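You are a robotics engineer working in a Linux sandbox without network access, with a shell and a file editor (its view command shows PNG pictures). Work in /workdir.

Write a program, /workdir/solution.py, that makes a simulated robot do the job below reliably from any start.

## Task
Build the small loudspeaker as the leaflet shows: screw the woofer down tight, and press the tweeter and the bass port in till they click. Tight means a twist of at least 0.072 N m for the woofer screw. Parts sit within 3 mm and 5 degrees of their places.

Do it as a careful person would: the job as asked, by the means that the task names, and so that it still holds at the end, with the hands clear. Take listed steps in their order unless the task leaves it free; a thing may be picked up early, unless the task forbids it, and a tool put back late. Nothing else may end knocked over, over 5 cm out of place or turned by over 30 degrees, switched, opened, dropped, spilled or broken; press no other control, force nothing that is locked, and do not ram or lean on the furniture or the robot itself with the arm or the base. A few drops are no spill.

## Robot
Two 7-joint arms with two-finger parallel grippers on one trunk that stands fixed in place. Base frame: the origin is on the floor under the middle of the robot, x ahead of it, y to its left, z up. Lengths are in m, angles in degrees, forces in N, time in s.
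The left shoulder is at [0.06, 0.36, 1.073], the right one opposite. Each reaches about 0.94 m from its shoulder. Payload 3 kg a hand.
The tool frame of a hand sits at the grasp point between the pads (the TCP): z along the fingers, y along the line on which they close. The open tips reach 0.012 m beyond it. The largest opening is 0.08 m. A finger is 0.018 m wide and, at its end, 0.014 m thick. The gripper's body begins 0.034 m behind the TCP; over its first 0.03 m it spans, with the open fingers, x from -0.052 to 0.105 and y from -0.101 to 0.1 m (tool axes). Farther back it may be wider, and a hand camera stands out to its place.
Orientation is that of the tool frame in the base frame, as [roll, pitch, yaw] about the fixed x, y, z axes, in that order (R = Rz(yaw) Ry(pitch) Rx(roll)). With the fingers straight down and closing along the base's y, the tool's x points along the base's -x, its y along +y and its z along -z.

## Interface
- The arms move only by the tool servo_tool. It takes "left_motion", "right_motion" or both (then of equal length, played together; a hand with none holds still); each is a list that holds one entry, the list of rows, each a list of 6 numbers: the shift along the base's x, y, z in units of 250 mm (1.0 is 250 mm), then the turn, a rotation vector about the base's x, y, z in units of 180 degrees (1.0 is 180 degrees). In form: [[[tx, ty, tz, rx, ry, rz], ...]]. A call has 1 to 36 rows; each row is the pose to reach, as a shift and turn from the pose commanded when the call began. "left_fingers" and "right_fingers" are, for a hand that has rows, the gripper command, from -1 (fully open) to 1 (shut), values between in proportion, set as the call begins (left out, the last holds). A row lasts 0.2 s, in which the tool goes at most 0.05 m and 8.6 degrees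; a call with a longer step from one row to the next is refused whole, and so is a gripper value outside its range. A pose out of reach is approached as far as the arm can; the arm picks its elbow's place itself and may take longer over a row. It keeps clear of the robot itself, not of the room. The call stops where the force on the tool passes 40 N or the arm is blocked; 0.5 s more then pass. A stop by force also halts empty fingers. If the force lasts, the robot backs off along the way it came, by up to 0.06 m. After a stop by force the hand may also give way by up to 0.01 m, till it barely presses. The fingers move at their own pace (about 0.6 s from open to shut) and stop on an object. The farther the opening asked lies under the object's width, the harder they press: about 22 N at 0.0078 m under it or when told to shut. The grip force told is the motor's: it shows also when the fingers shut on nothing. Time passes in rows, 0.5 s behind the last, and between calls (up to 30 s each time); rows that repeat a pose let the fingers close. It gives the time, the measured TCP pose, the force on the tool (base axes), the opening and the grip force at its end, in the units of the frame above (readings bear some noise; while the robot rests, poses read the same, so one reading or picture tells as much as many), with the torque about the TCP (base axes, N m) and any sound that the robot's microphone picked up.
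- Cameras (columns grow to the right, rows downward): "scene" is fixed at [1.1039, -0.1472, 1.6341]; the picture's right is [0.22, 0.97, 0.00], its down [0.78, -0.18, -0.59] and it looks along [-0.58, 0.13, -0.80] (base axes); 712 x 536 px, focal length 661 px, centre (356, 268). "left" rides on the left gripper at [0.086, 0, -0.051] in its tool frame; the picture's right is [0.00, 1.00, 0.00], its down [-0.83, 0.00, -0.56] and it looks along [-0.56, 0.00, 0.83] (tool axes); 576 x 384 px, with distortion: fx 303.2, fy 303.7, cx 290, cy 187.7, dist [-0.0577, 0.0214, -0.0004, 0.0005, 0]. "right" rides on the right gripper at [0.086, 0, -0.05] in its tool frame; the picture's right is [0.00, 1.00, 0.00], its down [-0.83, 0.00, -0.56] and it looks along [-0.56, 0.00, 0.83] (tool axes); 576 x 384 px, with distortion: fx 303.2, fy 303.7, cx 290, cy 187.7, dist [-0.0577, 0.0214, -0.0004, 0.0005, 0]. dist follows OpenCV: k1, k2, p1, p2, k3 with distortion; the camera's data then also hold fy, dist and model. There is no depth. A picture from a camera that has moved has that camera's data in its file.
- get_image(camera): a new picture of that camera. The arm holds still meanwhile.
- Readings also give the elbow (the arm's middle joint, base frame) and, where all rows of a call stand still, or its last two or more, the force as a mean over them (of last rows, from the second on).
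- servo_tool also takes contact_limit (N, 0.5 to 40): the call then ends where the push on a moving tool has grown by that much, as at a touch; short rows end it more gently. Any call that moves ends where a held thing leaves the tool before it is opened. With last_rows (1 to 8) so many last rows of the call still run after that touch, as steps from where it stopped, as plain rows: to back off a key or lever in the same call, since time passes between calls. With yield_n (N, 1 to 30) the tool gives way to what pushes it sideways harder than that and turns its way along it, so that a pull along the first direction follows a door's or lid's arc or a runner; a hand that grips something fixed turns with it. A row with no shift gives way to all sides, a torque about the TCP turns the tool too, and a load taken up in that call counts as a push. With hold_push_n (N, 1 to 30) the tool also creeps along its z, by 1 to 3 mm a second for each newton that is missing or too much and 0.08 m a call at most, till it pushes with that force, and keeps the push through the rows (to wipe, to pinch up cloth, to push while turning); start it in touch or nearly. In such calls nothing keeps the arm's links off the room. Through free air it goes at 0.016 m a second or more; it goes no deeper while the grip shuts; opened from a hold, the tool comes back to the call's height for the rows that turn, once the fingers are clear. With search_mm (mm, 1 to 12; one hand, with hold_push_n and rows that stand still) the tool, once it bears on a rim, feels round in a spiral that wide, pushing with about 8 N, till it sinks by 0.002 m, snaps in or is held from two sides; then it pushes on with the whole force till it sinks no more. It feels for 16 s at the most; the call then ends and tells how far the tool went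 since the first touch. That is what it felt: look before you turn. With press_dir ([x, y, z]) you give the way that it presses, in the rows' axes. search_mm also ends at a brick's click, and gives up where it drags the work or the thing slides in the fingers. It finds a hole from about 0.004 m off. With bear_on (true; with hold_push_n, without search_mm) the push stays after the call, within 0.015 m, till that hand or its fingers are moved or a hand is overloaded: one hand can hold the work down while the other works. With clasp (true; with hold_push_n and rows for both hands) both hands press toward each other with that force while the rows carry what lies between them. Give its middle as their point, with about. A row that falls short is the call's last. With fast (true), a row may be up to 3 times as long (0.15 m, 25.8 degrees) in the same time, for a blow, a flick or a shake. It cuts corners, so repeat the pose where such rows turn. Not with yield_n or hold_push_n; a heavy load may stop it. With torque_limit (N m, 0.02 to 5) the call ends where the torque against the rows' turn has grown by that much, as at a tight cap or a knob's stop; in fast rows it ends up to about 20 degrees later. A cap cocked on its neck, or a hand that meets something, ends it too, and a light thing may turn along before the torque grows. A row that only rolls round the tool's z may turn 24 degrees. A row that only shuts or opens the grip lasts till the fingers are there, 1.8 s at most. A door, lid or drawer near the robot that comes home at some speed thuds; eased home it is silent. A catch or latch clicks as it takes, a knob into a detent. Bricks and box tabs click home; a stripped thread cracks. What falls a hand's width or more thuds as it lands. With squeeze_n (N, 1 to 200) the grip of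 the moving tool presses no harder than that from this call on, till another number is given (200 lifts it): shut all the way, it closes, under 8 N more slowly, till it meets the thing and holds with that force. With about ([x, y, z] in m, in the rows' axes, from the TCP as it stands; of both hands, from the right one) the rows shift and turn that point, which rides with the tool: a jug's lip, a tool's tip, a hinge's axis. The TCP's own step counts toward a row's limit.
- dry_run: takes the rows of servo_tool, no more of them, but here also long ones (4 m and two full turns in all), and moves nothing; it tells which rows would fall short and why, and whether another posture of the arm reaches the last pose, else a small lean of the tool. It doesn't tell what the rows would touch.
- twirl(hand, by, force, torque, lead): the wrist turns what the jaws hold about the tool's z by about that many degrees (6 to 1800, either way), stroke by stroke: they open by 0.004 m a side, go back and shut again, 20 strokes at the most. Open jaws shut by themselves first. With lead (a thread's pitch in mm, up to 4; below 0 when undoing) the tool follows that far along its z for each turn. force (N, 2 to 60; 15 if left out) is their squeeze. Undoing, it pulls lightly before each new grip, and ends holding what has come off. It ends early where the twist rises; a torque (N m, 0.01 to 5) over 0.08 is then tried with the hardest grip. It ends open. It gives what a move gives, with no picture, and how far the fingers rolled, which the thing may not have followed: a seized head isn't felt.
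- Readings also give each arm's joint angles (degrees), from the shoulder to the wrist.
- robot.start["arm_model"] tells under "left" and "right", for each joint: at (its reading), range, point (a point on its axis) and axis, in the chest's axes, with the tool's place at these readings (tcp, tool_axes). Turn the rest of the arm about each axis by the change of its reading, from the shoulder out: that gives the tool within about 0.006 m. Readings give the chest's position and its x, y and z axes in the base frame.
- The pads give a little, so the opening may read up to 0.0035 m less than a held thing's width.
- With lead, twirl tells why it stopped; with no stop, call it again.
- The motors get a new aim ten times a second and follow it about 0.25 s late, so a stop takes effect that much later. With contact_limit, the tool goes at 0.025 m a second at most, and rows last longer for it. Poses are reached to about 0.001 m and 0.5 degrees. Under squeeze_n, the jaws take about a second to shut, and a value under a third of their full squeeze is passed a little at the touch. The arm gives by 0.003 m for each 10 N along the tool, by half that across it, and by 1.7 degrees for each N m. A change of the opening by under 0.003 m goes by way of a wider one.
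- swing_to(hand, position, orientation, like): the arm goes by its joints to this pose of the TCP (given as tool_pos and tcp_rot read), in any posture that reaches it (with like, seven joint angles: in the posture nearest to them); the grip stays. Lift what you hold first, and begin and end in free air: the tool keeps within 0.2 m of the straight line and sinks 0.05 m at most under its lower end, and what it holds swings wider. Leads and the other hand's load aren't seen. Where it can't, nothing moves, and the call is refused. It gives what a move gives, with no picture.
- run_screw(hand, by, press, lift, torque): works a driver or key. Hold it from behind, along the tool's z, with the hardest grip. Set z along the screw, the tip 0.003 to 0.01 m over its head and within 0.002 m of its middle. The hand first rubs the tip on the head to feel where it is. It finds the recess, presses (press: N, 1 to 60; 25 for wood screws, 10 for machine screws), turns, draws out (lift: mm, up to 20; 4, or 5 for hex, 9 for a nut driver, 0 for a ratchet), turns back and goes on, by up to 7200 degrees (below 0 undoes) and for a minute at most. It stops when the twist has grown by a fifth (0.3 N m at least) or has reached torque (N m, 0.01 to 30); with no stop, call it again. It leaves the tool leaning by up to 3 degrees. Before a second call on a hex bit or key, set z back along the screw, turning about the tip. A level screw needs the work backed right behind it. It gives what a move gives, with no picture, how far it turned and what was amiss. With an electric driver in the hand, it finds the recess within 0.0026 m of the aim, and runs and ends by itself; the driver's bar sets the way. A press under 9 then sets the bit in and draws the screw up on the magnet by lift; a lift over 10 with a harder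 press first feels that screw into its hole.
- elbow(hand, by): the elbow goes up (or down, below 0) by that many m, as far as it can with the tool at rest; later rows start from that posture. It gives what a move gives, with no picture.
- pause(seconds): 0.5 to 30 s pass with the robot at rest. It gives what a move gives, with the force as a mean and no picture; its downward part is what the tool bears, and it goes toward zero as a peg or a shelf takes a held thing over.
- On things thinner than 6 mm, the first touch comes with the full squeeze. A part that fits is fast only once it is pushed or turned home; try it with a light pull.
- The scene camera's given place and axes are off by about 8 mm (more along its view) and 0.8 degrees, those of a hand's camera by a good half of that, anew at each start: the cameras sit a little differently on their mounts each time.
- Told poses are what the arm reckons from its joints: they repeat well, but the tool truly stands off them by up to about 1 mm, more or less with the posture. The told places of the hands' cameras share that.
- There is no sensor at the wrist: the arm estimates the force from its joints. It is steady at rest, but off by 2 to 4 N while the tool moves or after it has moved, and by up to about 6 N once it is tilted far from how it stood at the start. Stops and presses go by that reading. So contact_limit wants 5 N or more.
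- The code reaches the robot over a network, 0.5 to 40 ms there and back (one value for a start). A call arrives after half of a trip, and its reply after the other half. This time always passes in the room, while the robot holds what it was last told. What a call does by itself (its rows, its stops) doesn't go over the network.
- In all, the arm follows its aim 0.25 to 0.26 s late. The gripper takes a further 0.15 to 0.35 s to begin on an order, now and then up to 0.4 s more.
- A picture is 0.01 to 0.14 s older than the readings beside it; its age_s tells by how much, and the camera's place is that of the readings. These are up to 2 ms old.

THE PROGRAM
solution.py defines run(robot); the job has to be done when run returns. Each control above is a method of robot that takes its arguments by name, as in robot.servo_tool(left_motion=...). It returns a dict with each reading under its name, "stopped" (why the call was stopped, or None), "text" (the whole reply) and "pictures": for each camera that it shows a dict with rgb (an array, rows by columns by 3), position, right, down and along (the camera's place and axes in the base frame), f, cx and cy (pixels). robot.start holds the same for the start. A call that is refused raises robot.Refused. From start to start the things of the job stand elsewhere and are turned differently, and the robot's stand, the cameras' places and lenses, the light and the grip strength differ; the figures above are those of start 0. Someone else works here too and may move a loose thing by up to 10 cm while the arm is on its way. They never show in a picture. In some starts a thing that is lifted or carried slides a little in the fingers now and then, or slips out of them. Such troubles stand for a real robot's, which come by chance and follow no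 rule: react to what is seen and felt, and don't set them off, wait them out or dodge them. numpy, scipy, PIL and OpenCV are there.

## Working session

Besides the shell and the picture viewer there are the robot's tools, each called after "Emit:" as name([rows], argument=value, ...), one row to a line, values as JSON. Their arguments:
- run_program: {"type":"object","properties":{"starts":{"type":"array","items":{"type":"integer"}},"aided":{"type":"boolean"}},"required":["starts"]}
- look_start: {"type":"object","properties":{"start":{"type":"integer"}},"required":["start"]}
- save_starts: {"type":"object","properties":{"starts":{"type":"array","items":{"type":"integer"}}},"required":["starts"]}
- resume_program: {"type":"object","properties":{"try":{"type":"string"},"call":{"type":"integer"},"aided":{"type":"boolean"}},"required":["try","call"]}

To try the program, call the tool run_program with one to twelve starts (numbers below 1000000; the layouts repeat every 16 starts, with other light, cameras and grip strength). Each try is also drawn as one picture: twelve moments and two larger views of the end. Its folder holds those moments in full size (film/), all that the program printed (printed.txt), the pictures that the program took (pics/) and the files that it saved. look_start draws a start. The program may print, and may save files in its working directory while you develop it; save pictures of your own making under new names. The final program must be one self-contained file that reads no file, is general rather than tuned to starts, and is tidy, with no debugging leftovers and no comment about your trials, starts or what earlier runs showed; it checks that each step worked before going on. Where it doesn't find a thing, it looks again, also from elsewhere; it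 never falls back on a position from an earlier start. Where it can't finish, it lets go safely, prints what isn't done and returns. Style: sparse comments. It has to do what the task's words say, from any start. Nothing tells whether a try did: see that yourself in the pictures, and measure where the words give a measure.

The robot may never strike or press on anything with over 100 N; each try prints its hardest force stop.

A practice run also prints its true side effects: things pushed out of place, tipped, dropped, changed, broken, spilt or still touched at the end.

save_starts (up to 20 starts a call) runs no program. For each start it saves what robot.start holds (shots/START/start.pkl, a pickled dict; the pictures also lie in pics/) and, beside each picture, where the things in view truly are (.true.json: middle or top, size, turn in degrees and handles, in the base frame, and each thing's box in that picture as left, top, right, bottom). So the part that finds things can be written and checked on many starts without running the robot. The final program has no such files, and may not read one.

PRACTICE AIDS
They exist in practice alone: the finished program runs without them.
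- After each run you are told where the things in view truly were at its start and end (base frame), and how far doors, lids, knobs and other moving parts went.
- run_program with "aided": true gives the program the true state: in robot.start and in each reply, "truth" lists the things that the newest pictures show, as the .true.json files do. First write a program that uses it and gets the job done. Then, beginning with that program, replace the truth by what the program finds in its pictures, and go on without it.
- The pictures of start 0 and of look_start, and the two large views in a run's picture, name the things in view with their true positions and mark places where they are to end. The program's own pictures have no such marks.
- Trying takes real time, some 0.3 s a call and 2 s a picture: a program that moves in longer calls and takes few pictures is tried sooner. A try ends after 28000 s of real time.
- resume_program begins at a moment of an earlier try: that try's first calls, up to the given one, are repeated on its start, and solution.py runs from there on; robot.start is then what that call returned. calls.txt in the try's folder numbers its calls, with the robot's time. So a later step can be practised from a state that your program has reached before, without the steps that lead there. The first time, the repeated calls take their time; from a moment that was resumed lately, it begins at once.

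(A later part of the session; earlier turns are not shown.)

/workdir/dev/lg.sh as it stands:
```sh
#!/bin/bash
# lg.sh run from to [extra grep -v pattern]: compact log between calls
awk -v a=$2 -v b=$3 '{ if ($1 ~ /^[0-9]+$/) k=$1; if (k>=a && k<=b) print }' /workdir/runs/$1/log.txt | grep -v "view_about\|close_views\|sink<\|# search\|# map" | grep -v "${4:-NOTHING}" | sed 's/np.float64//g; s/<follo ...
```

```bash
cd /workdir; cat src/d1_looks.py src/d2_fitting.py src/d3_search.py
```

```text
# ---------------------------------------------------------------- what things look like

# Brightness and warmth (red less blue); metal may show as anything.
PAINTS = {'grey': (0.55, 0.05), 'black': (0.1, 0.0), 'hole': (0.1, 0.0), 'beige': (1.0, 0.15), 'yellow': (0.55, 0.75),
          'wood': (0.66, 0.44), 'walnut': (0.32, 0.25), 'red': (0.3, 0.5), 'metal': (0.6, 0.0), 'finger': (0.0, 0.0)}
COLOURS = np.array(list(PAINTS.values()))
GREY, METAL, FINGER = (list(PAINTS).index(name) for name in ('grey', 'metal', 'finger'))


def lathe(paint, *profile, at=(0, 0)):
    """The bands of a turned shape, from (radius, height) pairs in mm."""
    return [(paint, (*at, r0, z0, r1, z1 + 0.01 * (z0 == z1))) for (r0, z0), (r1, z1) in zip(profile, profile[1:])]


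def bores(wall, floor, across, low, high, places):
    """Holes through a brick; one without a floor is open below."""
    return [face for at in places for face in lathe(wall, (across / 2, high), (across / 2, low), at=at)
            + (lathe(floor, (across / 2, low), (0, low), at=at) if floor else [])]


def brick(paint, *size, at=(0, 0)):
    return [(paint, box(*size, at))]


class Look:
    """A thing's painted faces and the edges that they may show."""

    def __init__(self, spacing, *groups):
        faces = sorted(sum(groups, []), key=lambda face: isinstance(face[1], Solid))
        self.paints = np.array([list(PAINTS).index(paint) for paint, _ in faces])
        self.bands = np.array([shape for _, shape in faces if not isinstance(shape, Solid)]).reshape(-1, 6) * MM
        bricks = [shape for _, shape in faces if isinstance(shape, Solid)]
        self.middles = np.array([shape.middle for shape in bricks]).reshape(-1, 3)
        self.halves = np.array([shape.half for shape in bricks]).reshape(-1, 3)
        self.holes = self.bands[(self.bands[:, 2] == self.bands[:, 4]) & (self.bands[:, 3] > self.bands[:, 5]), :3]
        self.spacing = spacing * MM
        edges = []
        for x, y, r, z in np.unique(np.vstack([self.bands[:, :4], self.bands[:, [0, 1, 4, 5]]]), axis=0):
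            if r:
                angles = np.linspace(0, 2 * np.pi, max(12, int(2 * np.pi * r / self.spacing)), endpoint=False)
                c, s = np.cos(angles), np.sin(angles)
                edges.append(np.c_[x + r * c, y + r * s, z + 0 * c, -s, c, 0 * c])
        for middle, half in zip(self.middles, self.halves):
            edges += [self.line(middle + a * half, middle + b * half)
                      for a, b in itertools.combinations(CORNERS, 2) if a @ b == 1]
        edges = np.vstack(edges)
        self.edges = edges[np.sort(np.unique(edges[:, :3].round(4), axis=0, return_index=True)[1])]
        low, high = self.edges[:, :3].min(0), self.edges[:, :3].max(0)
        self.centre, self.radius = (low + high) / 2, length(high - low) / 2

    def line(self, a, b):
        count = int(length(b - a) / self.spacing) + 1
        points = a + np.outer(np.arange(count) + 0.5, b - a) / count
        return np.c_[points, np.tile((b - a) / length(b - a), (count, 1))]

    def contours(self, eye):
        """Points and directions of the edges, with the limbs of the round faces as seen from eye."""
        edges = [self.edges]
        for x, y, r0, z0, r1, z1 in self.bands[np.abs(self.bands[:, 5] - self.bands[:, 3]) > 1.5 * MM]:
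            share = (r0 + (r1 - r0) * (eye[2] - z0) / (z1 - z0)) / np.hypot(eye[0] - x, eye[1] - y)
            for side in (-1, 1) if abs(share) < 1 else ():
                angle = np.arctan2(eye[1] - y, eye[0] - x) + side * np.arccos(share)
                edges.append(self.line(*(np.array([x + r * np.cos(angle), y + r * np.sin(angle), z])
                                         for r, z in ((r0, z0), (r1, z1)))))
        return np.hsplit(np.vstack(edges), 2)

    def cast(self, eye, rays):
        """How far along each ray the first face lies, and which one it is."""
        x, y, r0, z0, r1, z1 = self.bands.T
        dx, dy, dz = rays.T[..., None]
        slope = (r1 - r0) / (z1 - z0)
        r = r0 + slope * (eye[2] - z0)
        a = dx ** 2 + dy ** 2 - (slope * dz) ** 2
        b = (eye[0] - x) * dx + (eye[1] - y) * dy - r * slope * dz
        with np.errstate(all='ignore'):
            root = np.sqrt(b * b - a * ((eye[0] - x) ** 2 + (eye[1] - y) ** 2 - r * r))
            both = np.array([root - b, -root - b]) / a
            z = eye[2] + both * dz
            bands = np.where((both > 0) & ((z - z0) * (z - z1) <= 0), both, np.inf).min(0)
            middle, half = (self.middles - eye) / rays[:, None], np.abs(self.halves / rays[:, None])
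            enter, leave = (middle - half).max(2), (middle + half).min(2)
        solid = (enter < leave) & (enter > 0)
        for x, y, r in self.holes:
            solid &= np.hypot(eye[0] + enter * dx - x, eye[1] + enter * dy - y) > r
        depths = np.c_[bands, np.where(solid, enter, np.inf)]
        return depths.min(1), depths.argmin(1)


SQUARE = grid((-1, 1), (-1, 1))
LOOKS = {
    'cabinet': Look(3, brick('walnut', 110, 200, 0, 88), brick('grey', 110, 200, 88, 99.99),
                    brick('beige', 110, 200, 99.99, 100), bores('grey', 'hole', 52.2, 88, 100, [(0, 0)]),
                    bores('grey', 'hole', 30.3, 88, 100, [(0, 67.5)]), bores('grey', 'hole', 26.3, 88, 100, [(0, -67.5)]),
                    bores('hole', 'hole', 5, 88, 100, SQUARE * 31)),
    'woofer': Look(2.5, lathe('grey', (0, 0), (22, 0), (22, 16)), lathe('black', (22, 16), (25, 34)),
                   brick('black', 74, 74, 34, 37), bores('black', None, 6, 34, 37, SQUARE * 31),
                   lathe('black', (29, 37), (29, 45), (26.5, 46.5), (22.5, 44)), lathe('yellow', (22.5, 44), (8, 37.8)),
                   lathe('black', (8, 37.8), (6.5, 40.2), (3.5, 42), (0, 42.7))),
    'tweeter': Look(2, lathe('grey', (0, 0), (14.8, 0), (14.8, 15.2)),
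                    lathe('black', (14.8, 15.2), (21, 15.2), (21, 25), (19.7, 25.7), (10, 19.4)),
                    lathe('grey', (10, 19.4), (7.8, 22.5), (4, 24.5), (0, 25.3))),
    'port': Look(2, lathe('black', (0, 0), (12.6, 0), (12.6, 60.2), (17.9, 60.2), (17.9, 65), (0, 65))),
    'screw': Look(0.8, lathe('metal', (0, 0), (2.4, 0), (2.4, 16), (4.25, 16), (4.25, 19.1), (3.6, 20), (2.6, 20), (0, 18))),
    'driver': Look(2.5, lathe('metal', (0, 0), (2.9, 5), (2.9, 92.5)), lathe('black', (2.9, 92.5), (14, 92.5), (14, 115.5)),
                   brick('yellow', 41.6, 31, 115.5, 217.5), brick('yellow', 31, 41.6, 115.5, 217.5),
                   *[lathe('yellow', (0, 116), (5.3, 116), (5.3, 217), (0, 217), at=at) for at in SQUARE * 15.5],
                   brick('black', 41.62, 26.4, 125.4, 190.3), brick('red', 7.5, 18, 99.3, 107.3, at=(0, -22))),
    'stand': Look(3, brick('wood', 105, 70, 0, 70), bores('hole', 'hole', 10, 60, 70, [(0, 0)])),
    'block': Look(3, brick('wood', 144, 36, 0, 24), bores('hole', 'hole', 4.7, 14, 24, grid((-54, -18, 18, 54), (0,)))),
    'hand driver': Look(3, lathe('yellow', (0, 0), (9, 1), (14, 8), (16, 18)),
                        lathe('black', (16, 18), (16, 45), (11, 78)), lathe('yellow', (11, 78), (12, 98), (3, 103)),
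                        lathe('metal', (2.5, 103), (2.5, 195), (0, 204))),
    'rack': Look(4, brick('wood', 116, 208, 0, 27)),
    'leaflet': Look(6, brick('beige', 426, 308, 0, 2, at=(0, 158))),
    'finger': Look(9, brick('finger', 20, 16, -10, 13, at=(0, 7.5)), brick('finger', 23, 26, -45, -6, at=(0, 18))),
}


def centre(thing):
    return thing.world(LOOKS[thing.kind].centre)


# ---------------------------------------------------------------- fitting models to pictures

REACH = np.arange(-12, 13)
SURE, LIKELY, FAINT = 0.45, 0.28, 0.23


class View:
    """A picture of a hand's camera; mount is the shared estimate of how that camera sits off its told place."""

    def __init__(self, picture, mount, fingers):
        self.mount, self.fingers = mount, fingers
        self.told = np.array(picture['position'], float)
        self.told_axes = Rotation.from_matrix(np.array([picture[key] for key in ('right', 'down', 'along')]).T)
        self.focal = np.array([picture['f'], picture.get('fy', picture['f'])])
        self.middle = np.array([picture['cx'], picture['cy']])
        self.lens = picture.get('dist', np.zeros(5))
        self.rgb = cv2.GaussianBlur(picture['rgb'].astype(np.float32), (0, 0), 0.7)
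        self.grey = self.rgb.mean(2)
        self.size = np.array(self.grey.shape[::-1])
        self.level = cv2.GaussianBlur(self.grey, (0, 0), 4) + 10
        self.slopes = np.dstack([cv2.Scharr(channel, -1, *way) / 32 for way in ((1, 0), (0, 1))
                                 for channel in (self.grey, self.rgb[..., 0] - self.rgb[..., 2])])
        speck = cv2.cornerMinEigenVal(np.log(self.grey + 10), 5)
        warmth = (self.rgb[..., 0] - self.rgb[..., 2]) / (self.grey + 20)
        self.tones = np.dstack([np.log(self.grey + 10), warmth, np.sqrt(speck.clip(0))])
        self.settle()

    def settle(self):
        self.eye = self.told + self.told_axes.apply(self.mount[:3])
        self.axes = (self.told_axes * Rotation.from_rotvec(self.mount[3:])).as_matrix()

    def pixels(self, points):
        x, y, z = np.moveaxis((points - self.eye) @ self.axes, -1, 0)
        x, y = x / z.clip(MM), y / z.clip(MM)
        r = np.minimum(x * x + y * y, 4)
        k1, k2, p1, p2, k3 = self.lens
        scale = 1 + r * (k1 + r * (k2 + r * k3)) + 2 * p1 * y + 2 * p2 * x
        return np.stack([x * scale + p2 * r, y * scale + p1 * r], -1) * self.focal + self.middle

    def shows(self, pixels, margin=3):
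        return ((pixels > margin) & (pixels < self.size - 1 - margin)).all(-1)

    def mask(self, things):
        """Nil where the things or the fingers show, one elsewhere."""
        mask = np.ones(self.grey.shape, np.float32)
        for thing in things + self.fingers:
            for solid in SOLIDS[thing.kind]:
                points = thing.world(solid.surface())
                points = points[((points - self.eye) @ self.axes)[:, 2] > 0.25 * length(points - self.eye)]
                if len(points):
                    cv2.fillConvexPoly(mask, cv2.convexHull(np.int32(self.pixels(points).round())), 0)
        return cv2.erode(mask, np.ones((7, 7)))

    def cast(self, things, rays):
        """Depth, paint and a number for the face that each ray meets first."""
        depths, paints, faces = np.full(len(rays), np.inf), np.full(len(rays), GREY), np.full(len(rays), -1)
        for number, thing in enumerate(things + self.fingers):
            look = LOOKS[thing.kind]
            to = centre(thing) - self.eye
            near = np.flatnonzero(to @ to - (rays @ to) ** 2 < look.radius ** 2)
            if len(near):
                depth, face = look.cast((self.eye - thing.p) @ thing.R, rays[near] @ thing.R)
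                first = depth < depths[near]
                near, face = near[first], face[first]
                depths[near], paints[near], faces[near] = depth[first], look.paints[face], face + 100 * number
        return depths, paints, faces


def sample(image, pixels):
    return cv2.remap(image, pixels.astype(np.float32), None, cv2.INTER_LINEAR)


class Edges:
    """The edges that a thing should show in a view, among other things."""

    def __init__(self, view, thing, others, every=1):
        points, ways = LOOKS[thing.kind].contours((view.eye - thing.p) @ thing.R)
        points, ways = thing.world(points[::every]), ways[::every] @ thing.R.T
        keep = view.shows(view.pixels(points))
        points, ways = points[keep], ways[keep]
        far = length(points - view.eye)
        rays = (points - view.eye) / far[:, None]
        aside = np.cross(ways, rays)
        aside /= length(aside)[:, None]
        depths, paints, faces = (part.reshape(2, -1) for part in view.cast(
            [thing, *others], np.vstack([rays - 4e-4 * aside, rays + 4e-4 * aside])))
        metal = (paints == METAL).any(0)
        contrast = (COLOURS[paints[1]] - COLOURS[paints[0]]) * [1, 1.5]
        keep = (np.where(metal, faces[0] != faces[1], length(contrast) > 0.2) & (paints != FINGER).all(0)
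                & (np.abs(depths.min(0) - far) < 4 * MM))
        self.view, self.points, self.metal = view, points[keep], metal[keep]
        self.contrast = contrast[keep] / length(contrast[keep])[:, None].clip(1e-9)
        self.at = view.pixels(self.points)
        self.rates = (view.pixels(self.points[:, None] + 1e-5 * np.eye(3)) - self.at[:, None]) / 1e-5
        across = np.einsum('nk,nkj->nj', ways[keep], self.rates)[:, ::-1] * [1, -1]
        sign = np.sign(np.einsum('nk,nkj,nj->n', aside[keep], self.rates, across))
        self.across = across * (sign / length(across))[:, None]

    def __len__(self):
        return len(self.points)

    def answers(self, pixels):
        """How clearly the picture shows each edge at some pixels (edges, pixels, 2)."""
        slopes = sample(self.view.slopes, pixels) / sample(self.view.level, self.at[:, None]).clip(10)[..., None]
        u, v = self.across.T[..., None, None].astype(np.float32)
        across, along = slopes[..., :2] * u + slopes[..., 2:] * v, slopes[..., :2] * v - slopes[..., 2:] * u
        contrast = np.where(self.metal[:, None], [1, 0], self.contrast)[:, None]
        across, along = (across * contrast).sum(2), (along * contrast).sum(2)
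        return np.where(self.metal[:, None], np.abs(across), across) - 0.7 * np.abs(along)

    def peaks(self):
        """Where (px) and how clearly the picture has edges like these nearby."""
        answers = self.answers(self.at[:, None] + REACH[:, None] * self.across[:, None])
        before, at, after = answers[:, :-2], answers[:, 1:-1], answers[:, 2:]
        peak = (at > before) & (at >= after)
        return REACH[1:-1] + peak * 0.5 * (after - before) / (2 * at - before - after).clip(1e-9), peak * clearness(at)

    def pulls(self, p, R):
        """Pixels that the edges move for a shift along and a turn about the axes of a frame, and for a swelling."""
        pull = np.einsum('nkj,nj->nk', self.rates, self.across)
        return np.c_[pull @ R, np.cross(self.points - p, pull) @ R, ((self.points - p) * pull).sum(1)]


def clearness(answers):
    square = answers.clip(0) ** 2
    return square / (square + 0.04 ** 2)


def settle(pulls, offsets, strengths, spread, start, widths):
    """The change that best lays edges on their peaks, given its expected spread round start; and each edge's match."""
    change = np.zeros(len(spread))
    scaled = pulls * spread
    for width in widths:
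        shares = strengths * np.exp(-0.5 * ((offsets - (pulls @ change)[:, None]) / width) ** 2)
        shares /= shares.sum(1, keepdims=True) + 0.1
        weights = 0.2 / max(width, 1) ** 2
        change = start + spread * np.linalg.solve(
            scaled.T @ (scaled * shares.sum(1)[:, None]) * weights + np.eye(len(spread)),
            scaled.T @ (shares * (offsets - (pulls @ start)[:, None])).sum(1) * weights)
    return change, (strengths * np.exp(-0.5 * (offsets - (pulls @ change)[:, None]) ** 2)).max(1)


def nudged(thing, change, p, R):
    spin = Rotation.from_rotvec(R @ change[3:]).as_matrix()
    return Thing(thing.kind, p + R @ change[:3] + spin @ (thing.p - p), spin @ thing.R)


def spread_of(*mm_and_degrees):
    return np.array(mm_and_degrees) * np.repeat([MM, np.pi / 180], 3)


def refine(thing, views, others, spread, frame=None, width=3):
    """The pose near a thing's that fits the views best, and the share of its edges that show there.

    Its size is left a little free, since the model's own errors would else be taken for distance."""
    look = LOOKS[thing.kind]
    p, R = frame or (centre(thing), np.eye(3))
    total = np.zeros(6)
    for widths in (np.geomspace(width, 1.2, 8), np.geomspace(1.5, 0.8, 4)):
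        edges = [each for each in (Edges(view, nudged(thing, total, p, R), others) for view in views) if len(each)]
        if not edges:
            return 0.0, thing
        offsets, strengths = np.concatenate([each.peaks() for each in edges], 1)
        change, match = settle(np.vstack([each.pulls(p + R @ total[:3], R) for each in edges]), offsets, strengths,
                               np.r_[spread, 0.4 * MM / look.radius], np.r_[-total, 0], widths)
        total += change[:6]
    return match.sum() / (len(match) + 10), nudged(thing, total, p, R)


def slide(thing, views, others, changes, frame=None, every=1):
    """The best of some small changes of a thing's pose, and the share of its edges that show there."""
    p, R = frame or (thing.p, np.eye(3))
    total, count = np.zeros(len(changes)), 10
    for view in views:
        edges = Edges(view, thing, others, every)
        if len(edges):
            moves = np.concatenate([np.tile(R.T, (len(edges), 1, 1)), np.cross(R.T, (edges.points - p)[:, None])], 1)
            total += clearness(edges.answers(edges.at[:, None] + changes @ (moves @ edges.rates))).sum(0)
            count += len(edges)
    return total.max() / count, nudged(thing, changes[total.argmax()], p, R)


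def changes_of(x=(0,), y=(0,), z=(0,), roll=(0,), pitch=(0,), yaw=(0,)):
    return spread_of(1, 1, 1, 1, 1, 1) * grid(x, y, z, roll, pitch, yaw)


def span(reach, step=1.0):
    return np.arange(-round(reach / step), round(reach / step) + 1) * step


def best(fits, margin=0.0):
    """The best of some (share, thing) pairs; the first has a lead."""
    fits = list(fits)
    return fits[np.argmax([share + margin * (i == 0) for i, (share, _) in enumerate(fits)])]


def track(thing, views, others, spread, changes, frame=None):
    """Fits a thing where it is expected, or after one of the changes if that is clearly better."""
    starts = thing, slide(thing, views, others, changes, frame, 1 + len(LOOKS[thing.kind].edges) // 300)[1]
    return best([refine(start, views, others, spread, frame) for start in starts], 0.06)


def fit_mount(mount, cabinet, views, others, reach):
    """Fits a camera's mount to its views of the cabinet, which may be off by reach (mm)."""
    spread = np.r_[spread_of(20, 20, 0, 0, 0, 5), spread_of(4, 4, 8, 0.5, 0.5, 0.5)]
    start = np.r_[np.zeros(6), -mount]
    shifts = changes_of(span(reach, reach / 4), span(reach, reach / 4), span(reach, reach / 2))
    rows, misses = [np.eye(12)], [np.zeros(12)]
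    for view in views:
        view.settle()
        seen = slide(cabinet, [view], others, shifts, every=3)[1]
        share, seen = refine(seen, [view], others, spread_of(5, 5, 5, 0.5, 0.5, 2))
        if share > SURE:
            edges = Edges(view, seen, others)
            miss = ((edges.at - view.pixels(cabinet.world((edges.points - seen.p) @ seen.R))) * edges.across).sum(1)
            pulls = np.c_[edges.pulls(cabinet.p, np.eye(3))[:, :6], -edges.pulls(view.eye, view.axes)[:, :6]]
            rows.append(0.15 * pulls * spread)
            misses.append(0.15 * (miss - pulls @ start))
    mount += (start + spread * np.linalg.lstsq(np.vstack(rows), np.concatenate(misses), rcond=None)[0])[6:]
    for view in views:
        view.settle()


# ---------------------------------------------------------------- searching the table

CELL = 2 * MM
FIELD = np.stack(np.meshgrid(np.arange(0.24, 1.06, CELL), np.arange(-0.3, 0.6, CELL), indexing='ij'), -1)
TONES = np.c_[np.log(COLOURS[:, 0] + 0.05), 2 * COLOURS[:, 1] / (COLOURS[:, 0] + 0.1)]


@dataclass
class Rest:
    """A way to lie still: the height (mm) that shows best from above, the turn after which it looks the same,
    its tilt and its spin about its own axis."""
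    height: float
    period: float = 360
    tilt: float = 0
    spin: float = 0


RESTS = {
    'cabinet': [Rest(100, 180)], 'leaflet': [Rest(0, 360, 60, 90)], 'stand': [Rest(70, 180)], 'rack': [Rest(27, 180)],
    'block': [Rest(24, 180), Rest(36, 180, 90, 90)], 'hand driver': [Rest(22, 360, 90)],
    'driver': [Rest(42, 360, 90, spin) for spin in (0, 180, -90)],
    'woofer': [Rest(38, 90), Rest(35, 360, 66), Rest(14, 90, 180)],
    'port': [Rest(60, 1), Rest(22, 360, 85), Rest(30, 1, 180)],
    'tweeter': [Rest(22, 1), Rest(24, 360, 68), Rest(14, 1, 180)],
    'screw': [Rest(18, 1), Rest(4, 360, 81), Rest(4, 1, 180)],
}


def level_at(height):
    return np.insert(FIELD, 2, height, axis=2)


def overhead(views, masks, height):
    """The views' mean tones on a level plane, against the table's and without what the masks hide; and where seen."""
    points = level_at(height)
    total, count = 0, 0
    for view, mask in zip(views, masks):
        pixels = view.pixels(points)
        free = sample(mask, pixels)[..., None] * view.shows(pixels)[..., None]
        total, count = total + free * sample(view.tones, pixels), count + free
    tones = (total / count.clip(0.5))[count[..., 0] >= count.max() / 3]
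    table = np.median(tones[tones[:, 1] <= np.percentile(tones[:, 1], 30)], 0)
    return np.float32((total - table * count) / (count + 0.3)), count[..., 0] > 0.5


def table_top(views, things):
    """Two opposite corners of the table, as far as it shows bare."""
    picture, seen = overhead(views, [view.mask(things) for view in views], TABLE)
    bright, warm, speck = np.moveaxis(picture, -1, 0)
    bare = seen & (np.abs(bright) < 0.3) & (np.abs(warm) < 0.04) & (speck < 0.003)
    points = FIELD[cv2.morphologyEx(np.uint8(bare), cv2.MORPH_OPEN, np.ones((7, 7))) > 0]
    if len(points) < 3000:
        raise Trouble('the table is not in sight')
    return np.percentile(points, [0.1, 99.9], axis=0)


def contrasts(tones):
    return np.tanh((tones - cv2.GaussianBlur(tones, (0, 0), 4)) * np.float32([5, 8]))


def from_above(thing, height):
    """Contrasts of a thing seen from above, round its centre, as far as they lie near a height."""
    look = LOOKS[thing.kind]
    steps = span(look.radius + 6 * CELL, CELL)
    eye = centre(thing) + UP * 5
    depths, faces = look.cast((eye - thing.p) @ thing.R, (grid(steps, steps, (-5,)) + 1e-7) @ thing.R)
    hit = np.isfinite(depths).reshape(len(steps), -1)
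    tones = (TONES[look.paints[faces]] - TONES[GREY]).reshape(*hit.shape, 2) * hit[..., None]
    sharp = np.abs(eye[2] - 5 * depths - height).reshape(hit.shape) < 0.04
    return contrasts(np.float32(tones)) * cv2.dilate(np.uint8(sharp), np.ones((11, 11)))[..., None]


def summits(score, count):
    tops = np.argwhere((score >= cv2.dilate(score, np.ones((13, 13)))) & (score > 0))
    return [tuple(top) for top in tops[np.argsort(-score[tuple(tops.T)])[:count]]]


def seeds(kind, rest, views, masks, level, region, count):
    """Poses in a region of the field where it looks most like a thing at rest on a level."""
    model = Thing(kind, np.zeros(3), turn(0, rest.tilt) @ turn(rest.spin))
    model.p[2] = level - model.world(LOOKS[kind].edges[:, :3])[:, 2].min() * (kind != 'leaflet')
    template = from_above(model, level + rest.height * MM)
    picture = overhead(views, masks, level + rest.height * MM)[0]
    size = len(template)
    yaws = np.arange(0, rest.period, min(15, 900 / size))
    if kind == 'screw':
        scores = (cv2.GaussianBlur(picture[..., 2], (0, 0), 1) - 1.5 * cv2.GaussianBlur(picture[..., 2], (0, 0), 9))[None]
    else:
        picture = contrasts(picture[..., :2])
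        turned = [cv2.warpAffine(template, cv2.getRotationMatrix2D((size // 2,) * 2, yaw, 1), (size, size)) for yaw in yaws]
        scores = np.array([sum(cv2.filter2D(picture[..., i], -1, each[..., i], borderType=cv2.BORDER_CONSTANT)
                               for i in (0, 1)) for each in turned])
    for top in summits(scores.max(0) * region, count):
        R = turn(yaws[scores[:, top[0], top[1]].argmax()])
        yield model.carried(np.r_[FIELD[top], 0] - R @ centre(model) * [1, 1, 0], R)


def spun(thing, angle):
    return nudged(thing, spread_of(0, 0, 0, 0, 0, angle), centre(thing), np.eye(3))


def near(thing, views, others, reach, angles=(0,)):
    """The best fit within reach (mm) of a thing that rests, turned by one of the angles: (share, thing)."""
    steps = span(reach, max(1, reach / 10))
    every = 1 + len(LOOKS[thing.kind].edges) // 150
    thing = best(slide(spun(thing, angle), views, others, changes_of(steps, steps), every=every) for angle in angles)[1]
    fit = refine(thing, views, others, spread_of(3, 3, 0, 0, 0, 5))
    if thing.kind in GRIPS and not thing.upright:
        fit = best([fit, refine(fit[1], views, others, spread_of(3, 3, 3, 8, 8, 8), width=5)], 0.06)
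    return fit


def weighed(fit, views, known):
    """A fit counts less where little of the thing shows, and not at all inside another thing."""
    share, thing = fit
    seen = sum(len(Edges(view, thing, known)) for view in views)
    apart = clearance(as_balls(thing.surface()), known) > -(3.5 if thing.kind in GRIPS else 10) * MM
    return share * apart * seen / (seen + 50), thing


def stands(thing):
    return thing.upright and thing.p[2] < TABLE + 0.01


def ranked(fits):
    """The fits that do not overlap better ones, best first."""
    fits = sorted(fits, key=lambda fit: -fit[0] - 0.06 * stands(fit[1]))
    centres = [centre(thing) for _, thing in fits]
    return [(share, thing) for i, (share, thing) in enumerate(fits)
            if all(length(centres[i] - other) > LOOKS[thing.kind].radius for other in centres[:i])]


def search(kind, views, known, level, region, count=1, fits=()):
    """Adds fits of a kind of thing, resting in any way on a level, till so many are good."""
    masks = [view.mask([thing for thing in known if thing.bounds()[1][2] > level + MM]) for view in views]
    for rest in RESTS[kind]:
        fits = ranked(fits)
        if sum(share > SURE - 0.1 * (kind == 'screw' and stands(thing)) for share, thing in fits) >= count:
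            break
        angles = (-3, 0, 3) if rest.period > 1 else (0,)
        if rest.tilt and rest.period > 1 and LOOKS[kind].radius < 0.06:
            angles = range(0, 360, 15)
        reach = 40 if kind == 'leaflet' else 10 if rest.tilt else 6
        fits += [weighed(near(seed, views, known, reach, angles), views, known)
                 for seed in seeds(kind, rest, views, masks, level, region, 2 + 3 * count)]
    return ranked(fits)
```

```bash
cd /workdir; ls runs | tail -8; cat runs/045_start1/printed.txt | cut -c1-170 | tail -30; echo; cat runs/045_start4/printed.txt | cut -c1-200 | tail -30
```

```text
040_start6
041_start15
042_start15
043_start15
044_start5
045_start1
045_start13
045_start4
  call 44 rise<travel<close_views<look_r ['right hand out of reach, approached as far as the arm can: row 26 (row 26: the arm is stre']
Setback: Trouble('FUMBLED') call 79 pic 25 ['fit', 'fetch', 'spoilt']
Setback: Trouble('FUMBLED') call 110 pic 36 ['fit', 'fetch', 'spoilt']
Setback: Trouble('FUMBLED') call 165 pic 53 ['fit', 'fetch', 'spoilt']
Setback: Trouble('the screw is not in its place') call 241 pic 74 ['fit']
  call 287 rise<travel<close_views<look_r ['left hand out of reach, approached as far as the arm can: row 27 (row 27: the arm is stret']
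Setback: NoWay('no way to set the screw down') call 290 pic 93 ['empty_hands', 'set_down']
Setback: NoWay('no way to set the screw down') call 341 pic 112 ['empty_hands', 'set_down']
Setback: NoWay('no way to set the screw down') call 391 pic 131 ['empty_hands', 'set_down']
Setback: NoWay('no way to set the screw down') call 391 pic 131 ['set_down']
Not done: put the screws in.
calls 397 t 951.1

    job=setup(robot); fumble(job,dict(PLAN),ONLY); job.build(); print('calls',REC.k,'t',job.readings['t'])
                                                   ~~~~~~~~~^^
  File "solution.py", line 1871, in build
    self.mapped = self.attempt(self.advance)
                  ~~~~~~~~~~~~^^^^^^^^^^^^^^
  File "solution.py", line 1950, in attempt
    try: action(*a); return True
         ~~~~~~^^^^
  File "solution.py", line 1855, in advance
    self.look_round()
    ~~~~~~~~~~~~~~~^^
  File "solution.py", line 1364, in look_round
    bench.map_large(views, self.held())
    ~~~~~~~~~~~~~~~^^^^^^^^^^^^^^^^^^^^
  File "solution.py", line 989, in map_large
    cabinet, before = self.find_cabinet(views), self.things
                      ~~~~~~~~~~~~~~~~~^^^^^^^
  File "solution.py", line 970, in find_cabinet
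    share, cabinet = best(search('cabinet', views, [], TABLE, 1, 1, fits) or [(0, None)])
                          ~~~~~~^^^^^^^^^^^^^^^^^^^^^^^^^^^^^^^^^^^^^^^^^
  File "solution.py", line 887, in search
    for seed in seeds(kind, rest, views, masks, level, region, 2 + 3 * count)]
                ~~~~~^^^^^^^^^^^^^^^^^^^^^^^^^^^^^^^^^^^^^^^^^^^^^^^^^^^^^^^^
  File "solution.py", line 825, in seeds
    picture = overhead(views, masks, level + rest.height * MM)[0]
              ~~~~~~~~^^^^^^^^^^^^^^^^^^^^^^^^^^^^^^^^^^^^^^^^
  File "solution.py", line 783, in overhead
    tones = (total / count.clip(0.5))[count[..., 0] >= count.max() / 3]
                     ^^^^^^^^^^
AttributeError: 'int' object has no attribute 'clip'
```

```bash
cd /workdir; W=170 dev/lg.sh 045_start1 222 246; echo ...; W=170 dev/lg.sh 045_start1 390 400; echo; head -20 runs/045_start4/printed.txt | cut -c1-170; tail -12 runs/045_start4/log.txt | cut -c1-260
```

```text
222 pic 72 right aim
   # locate 0.73 cabinet err [ 0.2 -0.2  0. ] yaw -0.0 tilt 0.0/0
   # held 0.40 screw err [-0.3  0.   0.2] yaw 3.9 tilt 0.9/5
223 r move<aim [0.586,0.0203,0.871] [163.5,-4.5,21.9] w0.0078 q[4,42,42,101,-53,60,-130] 
227 r feel [0.5862,0.0204,0.8535] [163.5,-4.5,21.9] w0.0078 q[4,43,41,100,-54,59,-129] ['touch']
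228 r feel [0.5861,0.0205,0.8535] [163.5,-4.5,21.9] w0.0078 q[4,43,41,100,-54,59,-129] ['touch']
229 r rise [0.5861,0.0203,0.8698] [163.5,-4.5,21.9] w0.0078 q[4,42,42,101,-53,60,-130] 
230 r move<aim [0.5858,0.0204,0.8709] [163.1,-4.8,21.9] w0.0078 q[4,41,42,101,-53,60,-130] 
231 pic 73 right aim
   # locate 0.73 cabinet err [ 0.2 -0.2  0. ] yaw -0.0 tilt 0.0/0
   # held 0.39 screw err [-0.5 -0.5 -0.2] yaw 3.7 tilt 2.9/5
232 r move<aim [0.5862,0.0198,0.8702] [166.0,-4.4,22.2] w0.0078 q[2,42,43,102,-52,58,-132] 
236 r feel [0.5861,0.0187,0.85] [166.1,-4.3,22.2] w0.0078 q[3,43,42,101,-53,56,-131] 
237 r fingers<release<fit [0.5862,0.0183,0.85] [166.0,-4.3,22.2] w0.0184 q[3,43,42,102,-53,56,-131] 
238 r rise<release<fit [0.5864,0.0188,0.8806] [166.0,-4.3,22.2] w0.0187 q[2,40,43,102,-50,58,-132] 
239 pic 74 right fit
   # locate 0.76 cabinet err [-0.1  0.3  0. ] yaw 0.0 tilt 0.0/0
   # in_seat 0.12 screw err [  0.9  -1.7 -32.9] yaw 11.0 tilt 0.1/10 off [-0.   0.   1.1] 0.0
240 r fingers<take_back<fit [0.5863,0.019,0.8806] [166.1,-4.3,22.2] w0.0075 q[2,40,43,102,-50,58,-132] 
241 r fingers<take_back<fit [0.5863,0.019,0.8807] [166.1,-4.3,22.2] w0.0075 q[2,40,43,102,-50,58,-132] 
   # SETBACK Trouble('the screw is not in its place') 
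...
   # SETBACK NoWay('no way to set the screw down') 
   # SETBACK NoWay('no way to set the screw down') 
392 r feel<let_go [0.4808,-0.379,0.7535] [-179.8,-0.3,-180.0] w0.0075 q[-5,23,1,149,-5,8,2] 
393 r fingers<release<let_go [0.4807,-0.379,0.7535] [-179.8,-0.3,-180.0] w0.0184 q[-5,23,1,149,-5,8,2] 
394 r rise<release<let_go [0.4807,-0.3797,0.7838] [-179.8,-0.3,179.9] w0.0184 q[-6,18,2,150,-5,12,1] 
395 r move<park [0.4804,-0.3797,1.1996] [179.8,0.3,-179.9] w0.0184 q[-6,-26,3,126,2,80,-4] 
396 l move<park [0.7967,-0.0535,0.8847] [-179.9,24.7,179.7] w0.0799 q[28,60,5,60,-25,41,45] 
397 l move<park [0.4999,0.31,1.2883] [-179.9,0.2,-179.6] w0.0799 q[4,-19,2,107,1,92,6] 

Setback: Trouble('FUMBLED') call 78 pic 25 ['fit', 'fetch', 'spoilt']
Setback: Trouble('FUMBLED') call 113 pic 36 ['fit', 'fetch', 'spoilt']
Setback: Trouble('FUMBLED') call 166 pic 53 ['fit', 'fetch', 'spoilt']
Setback: Trouble('the screw is not where it was seen') call 220 pic 71 ['fit', 'fetch', 'spoilt', 'take', 'grasp', 'locate']
  call 334 move<aim<insert<fit ['right hand out of reach, approached as far as the arm can: row 5 (row 5: the arm is stretc']
Setback: Refused('row 1 steps farther than a row can; nothing moved') call 334 pic 100 ['fit', 'insert', 'aim', 'move', 'servo', 'call', 'call', '_answer']
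  call 335 rise<park<travel<view_about<su ['right hand out of reach, approached as far as the arm can: row 7 (row 7: the arm is stretc']
  call 336 rise<park<travel<view_about<su ['right hand out of reach, approached as far as the arm can: row 2 (row 2: the arm is stretc']
  call 337 rise<park<travel<view_about<su ['right hand out of reach, approached as far as the arm can: row 2 (row 2: the arm is stretc']
  call 338 rise<park<travel<view_about<su ['right hand out of reach, approached as far as the arm can: row 2 (row 2: the arm is stretc']
  call 339 rise<park<travel<view_about<su ['right hand out of reach, approached as far as the arm can: row 1 (row 1: the arm is stretc']
  call 340 rise<park<travel<view_about<su ['right hand out of reach, approached as far as the arm can: row 1 (row 1: the arm is stretc']
  call 341 rise<park<travel<view_about<su ['right hand out of reach, approached as far as the arm can: row 1 (row 1: the arm is stretc']
  call 342 rise<park<travel<view_about<su ['right hand out of reach, approached as far as the arm can: row 2 (row 2: joint 7 at its en']
  call 343 rise<park<travel<view_about<su ['right hand out of reach, approached as far as the arm can: row 1 (row 1: joint 7 at its en']
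  call 344 rise<park<travel<view_about<su ['right hand out of reach, approached as far as the arm can: row 1 (row 1: joint 7 at its en']
  call 345 rise<park<travel<view_about<su ['right hand out of reach, approached as far as the arm can: row 1 (row 1: joint 7 at its en']
  call 346 rise<park<travel<view_about<su ['right hand out of reach, approached as far as the arm can: row 1 (row 1: joint 7 at its en']
Traceback (most recent call last):
335 t797.5 r rise<park<travel<view_about<survey<look_round [0.5212, 0.0256, 0.9628] [-179.4, 55.8, 56.8] w0.0077 F[-1.0, -0.9, -0.9] q[48, 68, -11, 30, -6, 137, -200] ['right hand out of reach, approached as far as the arm can: row 7 (row 7: the arm is stretch
336 t800.6 r rise<park<travel<view_about<survey<look_round [0.5197, 0.0239, 0.9842] [-179.4, 55.8, 56.8] w0.0077 F[0.0, -1.7, -1.4] q[49, 68, -14, 28, -4, 139, -202] ['right hand out of reach, approached as far as the arm can: row 2 (row 2: the arm is stretche
337 t803.6 r rise<park<travel<view_about<survey<look_round [0.5173, 0.0222, 1.0054] [-179.5, 55.6, 56.8] w0.0077 F[-2.2, -0.4, 1.7] q[51, 66, -19, 29, -2, 140, -204] ['right hand out of reach, approached as far as the arm can: row 2 (row 2: the arm is stretche
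338 t806.3 r rise<park<travel<view_about<survey<look_round [0.5163, 0.0204, 1.0195] [-179.5, 55.6, 56.8] w0.0077 F[-0.5, -1.2, 0.7] q[50, 66, -19, 26, -2, 142, -204] ['right hand out of reach, approached as far as the arm can: row 2 (row 2: the arm is stretche
339 t808.8 r rise<park<travel<view_about<survey<look_round [0.5146, 0.0199, 1.0271] [-179.6, 55.6, 56.8] w0.0077 F[-0.2, -1.3, -1.2] q[50, 65, -19, 26, -2, 143, -204] ['right hand out of reach, approached as far as the arm can: row 1 (row 1: the arm is stretch
340 t811.2 r rise<park<travel<view_about<survey<look_round [0.514, 0.0188, 1.0341] [-179.6, 55.5, 56.8] w0.0077 F[-0.3, -1.9, -0.8] q[50, 65, -19, 27, -2, 143, -205] ['right hand out of reach, approached as far as the arm can: row 1 (row 1: the arm is stretche
341 t813.6 r rise<park<travel<view_about<survey<look_round [0.5121, 0.017, 1.0402] [-179.5, 55.6, 56.8] w0.0077 F[-0.3, 0.0, 0.2] q[53, 61, -23, 33, 0, 141, -206] ['right hand out of reach, approached as far as the arm can: row 1 (row 1: the arm is stretched; 
342 t816.0 r rise<park<travel<view_about<survey<look_round [0.511, 0.0156, 1.0536] [-179.6, 55.5, 56.8] w0.0077 F[1.1, -0.9, 0.3] q[52, 63, -23, 27, -1, 144, -206] ['right hand out of reach, approached as far as the arm can: row 2 (row 2: joint 7 at its end (1
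343 t818.1 r rise<park<travel<view_about<survey<look_round [0.5107, 0.0147, 1.0581] [-179.6, 55.6, 56.8] w0.0077 F[-0.1, -1.8, -0.1] q[52, 63, -23, 27, -1, 145, -207] ['right hand out of reach, approached as far as the arm can: row 1 (row 1: joint 7 at its end
344 t820.4 r rise<park<travel<view_about<survey<look_round [0.5086, 0.0141, 1.0648] [-178.7, 55.5, 57.5] w0.0077 F[0.3, -2.0, -0.2] q[51, 63, -23, 25, -1, 146, -207] ['right hand out of reach, approached as far as the arm can: row 1 (row 1: joint 7 at its end 
345 t822.5 r rise<park<travel<view_about<survey<look_round [0.5076, 0.0124, 1.0708] [-178.7, 55.6, 57.5] w0.0077 F[-0.6, -1.6, -0.1] q[52, 62, -23, 26, -1, 146, -208] ['right hand out of reach, approached as far as the arm can: row 1 (row 1: joint 7 at its end
346 t824.5 r rise<park<travel<view_about<survey<look_round [0.5066, 0.0113, 1.0776] [-178.8, 55.5, 57.5] w0.0077 F[-0.1, -0.9, -1.9] q[52, 61, -24, 27, -1, 146, -208] ['right hand out of reach, approached as far as the arm can: row 1 (row 1: joint 7 at its end
```

```bash
cd /workdir; cat dev/pv.py | head -30; cd dev; python pv.py 045_start1 2 73:190,150,390,384:2 74:190,150,390,384:2
```

```text
import sys,cv2,pickle,numpy as np
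# pv.py run cols n[:x0,y0,x1,y1[:scale]] ...  (upright coordinates)
def show(run,cols,specs,out='/tmp/o.png'):
    ims=[]
    for s in specs:
        a=s.split(':'); r=run
        if '/' in a[0]: r,a[0]=a[0].split('/')
        d=pickle.load(open('/workdir/runs/%s/p%03d.pkl'%(r,int(a[0])),'rb')); im=d['pic']['rgb'][...,::-1]
        if d['side']!='scene': im=im[::-1,::-1]
        if len(a)>1 and a[1]: x0,y0,x1,y1=map(int,a[1].split(',')); im=im[y0:y1,x0:x1]
        k=float(a[2]) if len(a)>2 else 1
        im=cv2.resize(im,None,fx=k,fy=k,interpolation=cv2.INTER_CUBIC); cv2.putText(im,a[0]+d['side'][0],(3,14),0,.5,(0,0,255),1); ims.append(im)
    tile(ims,cols,out)
def tile(ims,cols,out='/tmp/o.png'):
    ims=[np.dstack([i]*3) if i.ndim==2 else i for i in ims]
    H=max(i.shape[0] for i in ims); W=max(i.shape[1] for i in ims)
    M=np.zeros((H*((len(ims)+cols-1)//cols),W*cols,3),np.uint8)
    for k,i in enumerate(ims): M[k//cols*H:k//cols*H+i.shape[0],k%cols*W:k%cols*W+i.shape[1]]=i
    cv2.imwrite(out,M)
if __name__=='__main__': show(sys.argv[1],int(sys.argv[2]),sys.argv[3:])
```

View /tmp/o.png

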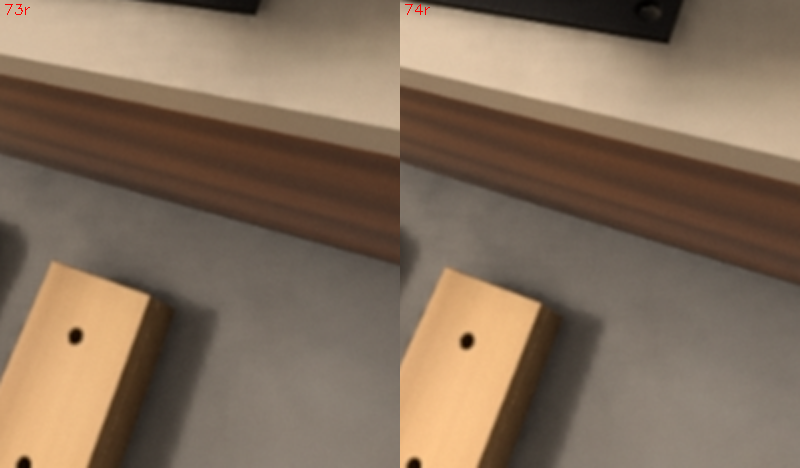

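```bash
cd /workdir/dev; python pv.py 045_start1 2 73:220,40,360,160:3 74:220,40,360,160:3
```

```text
(no output)
```

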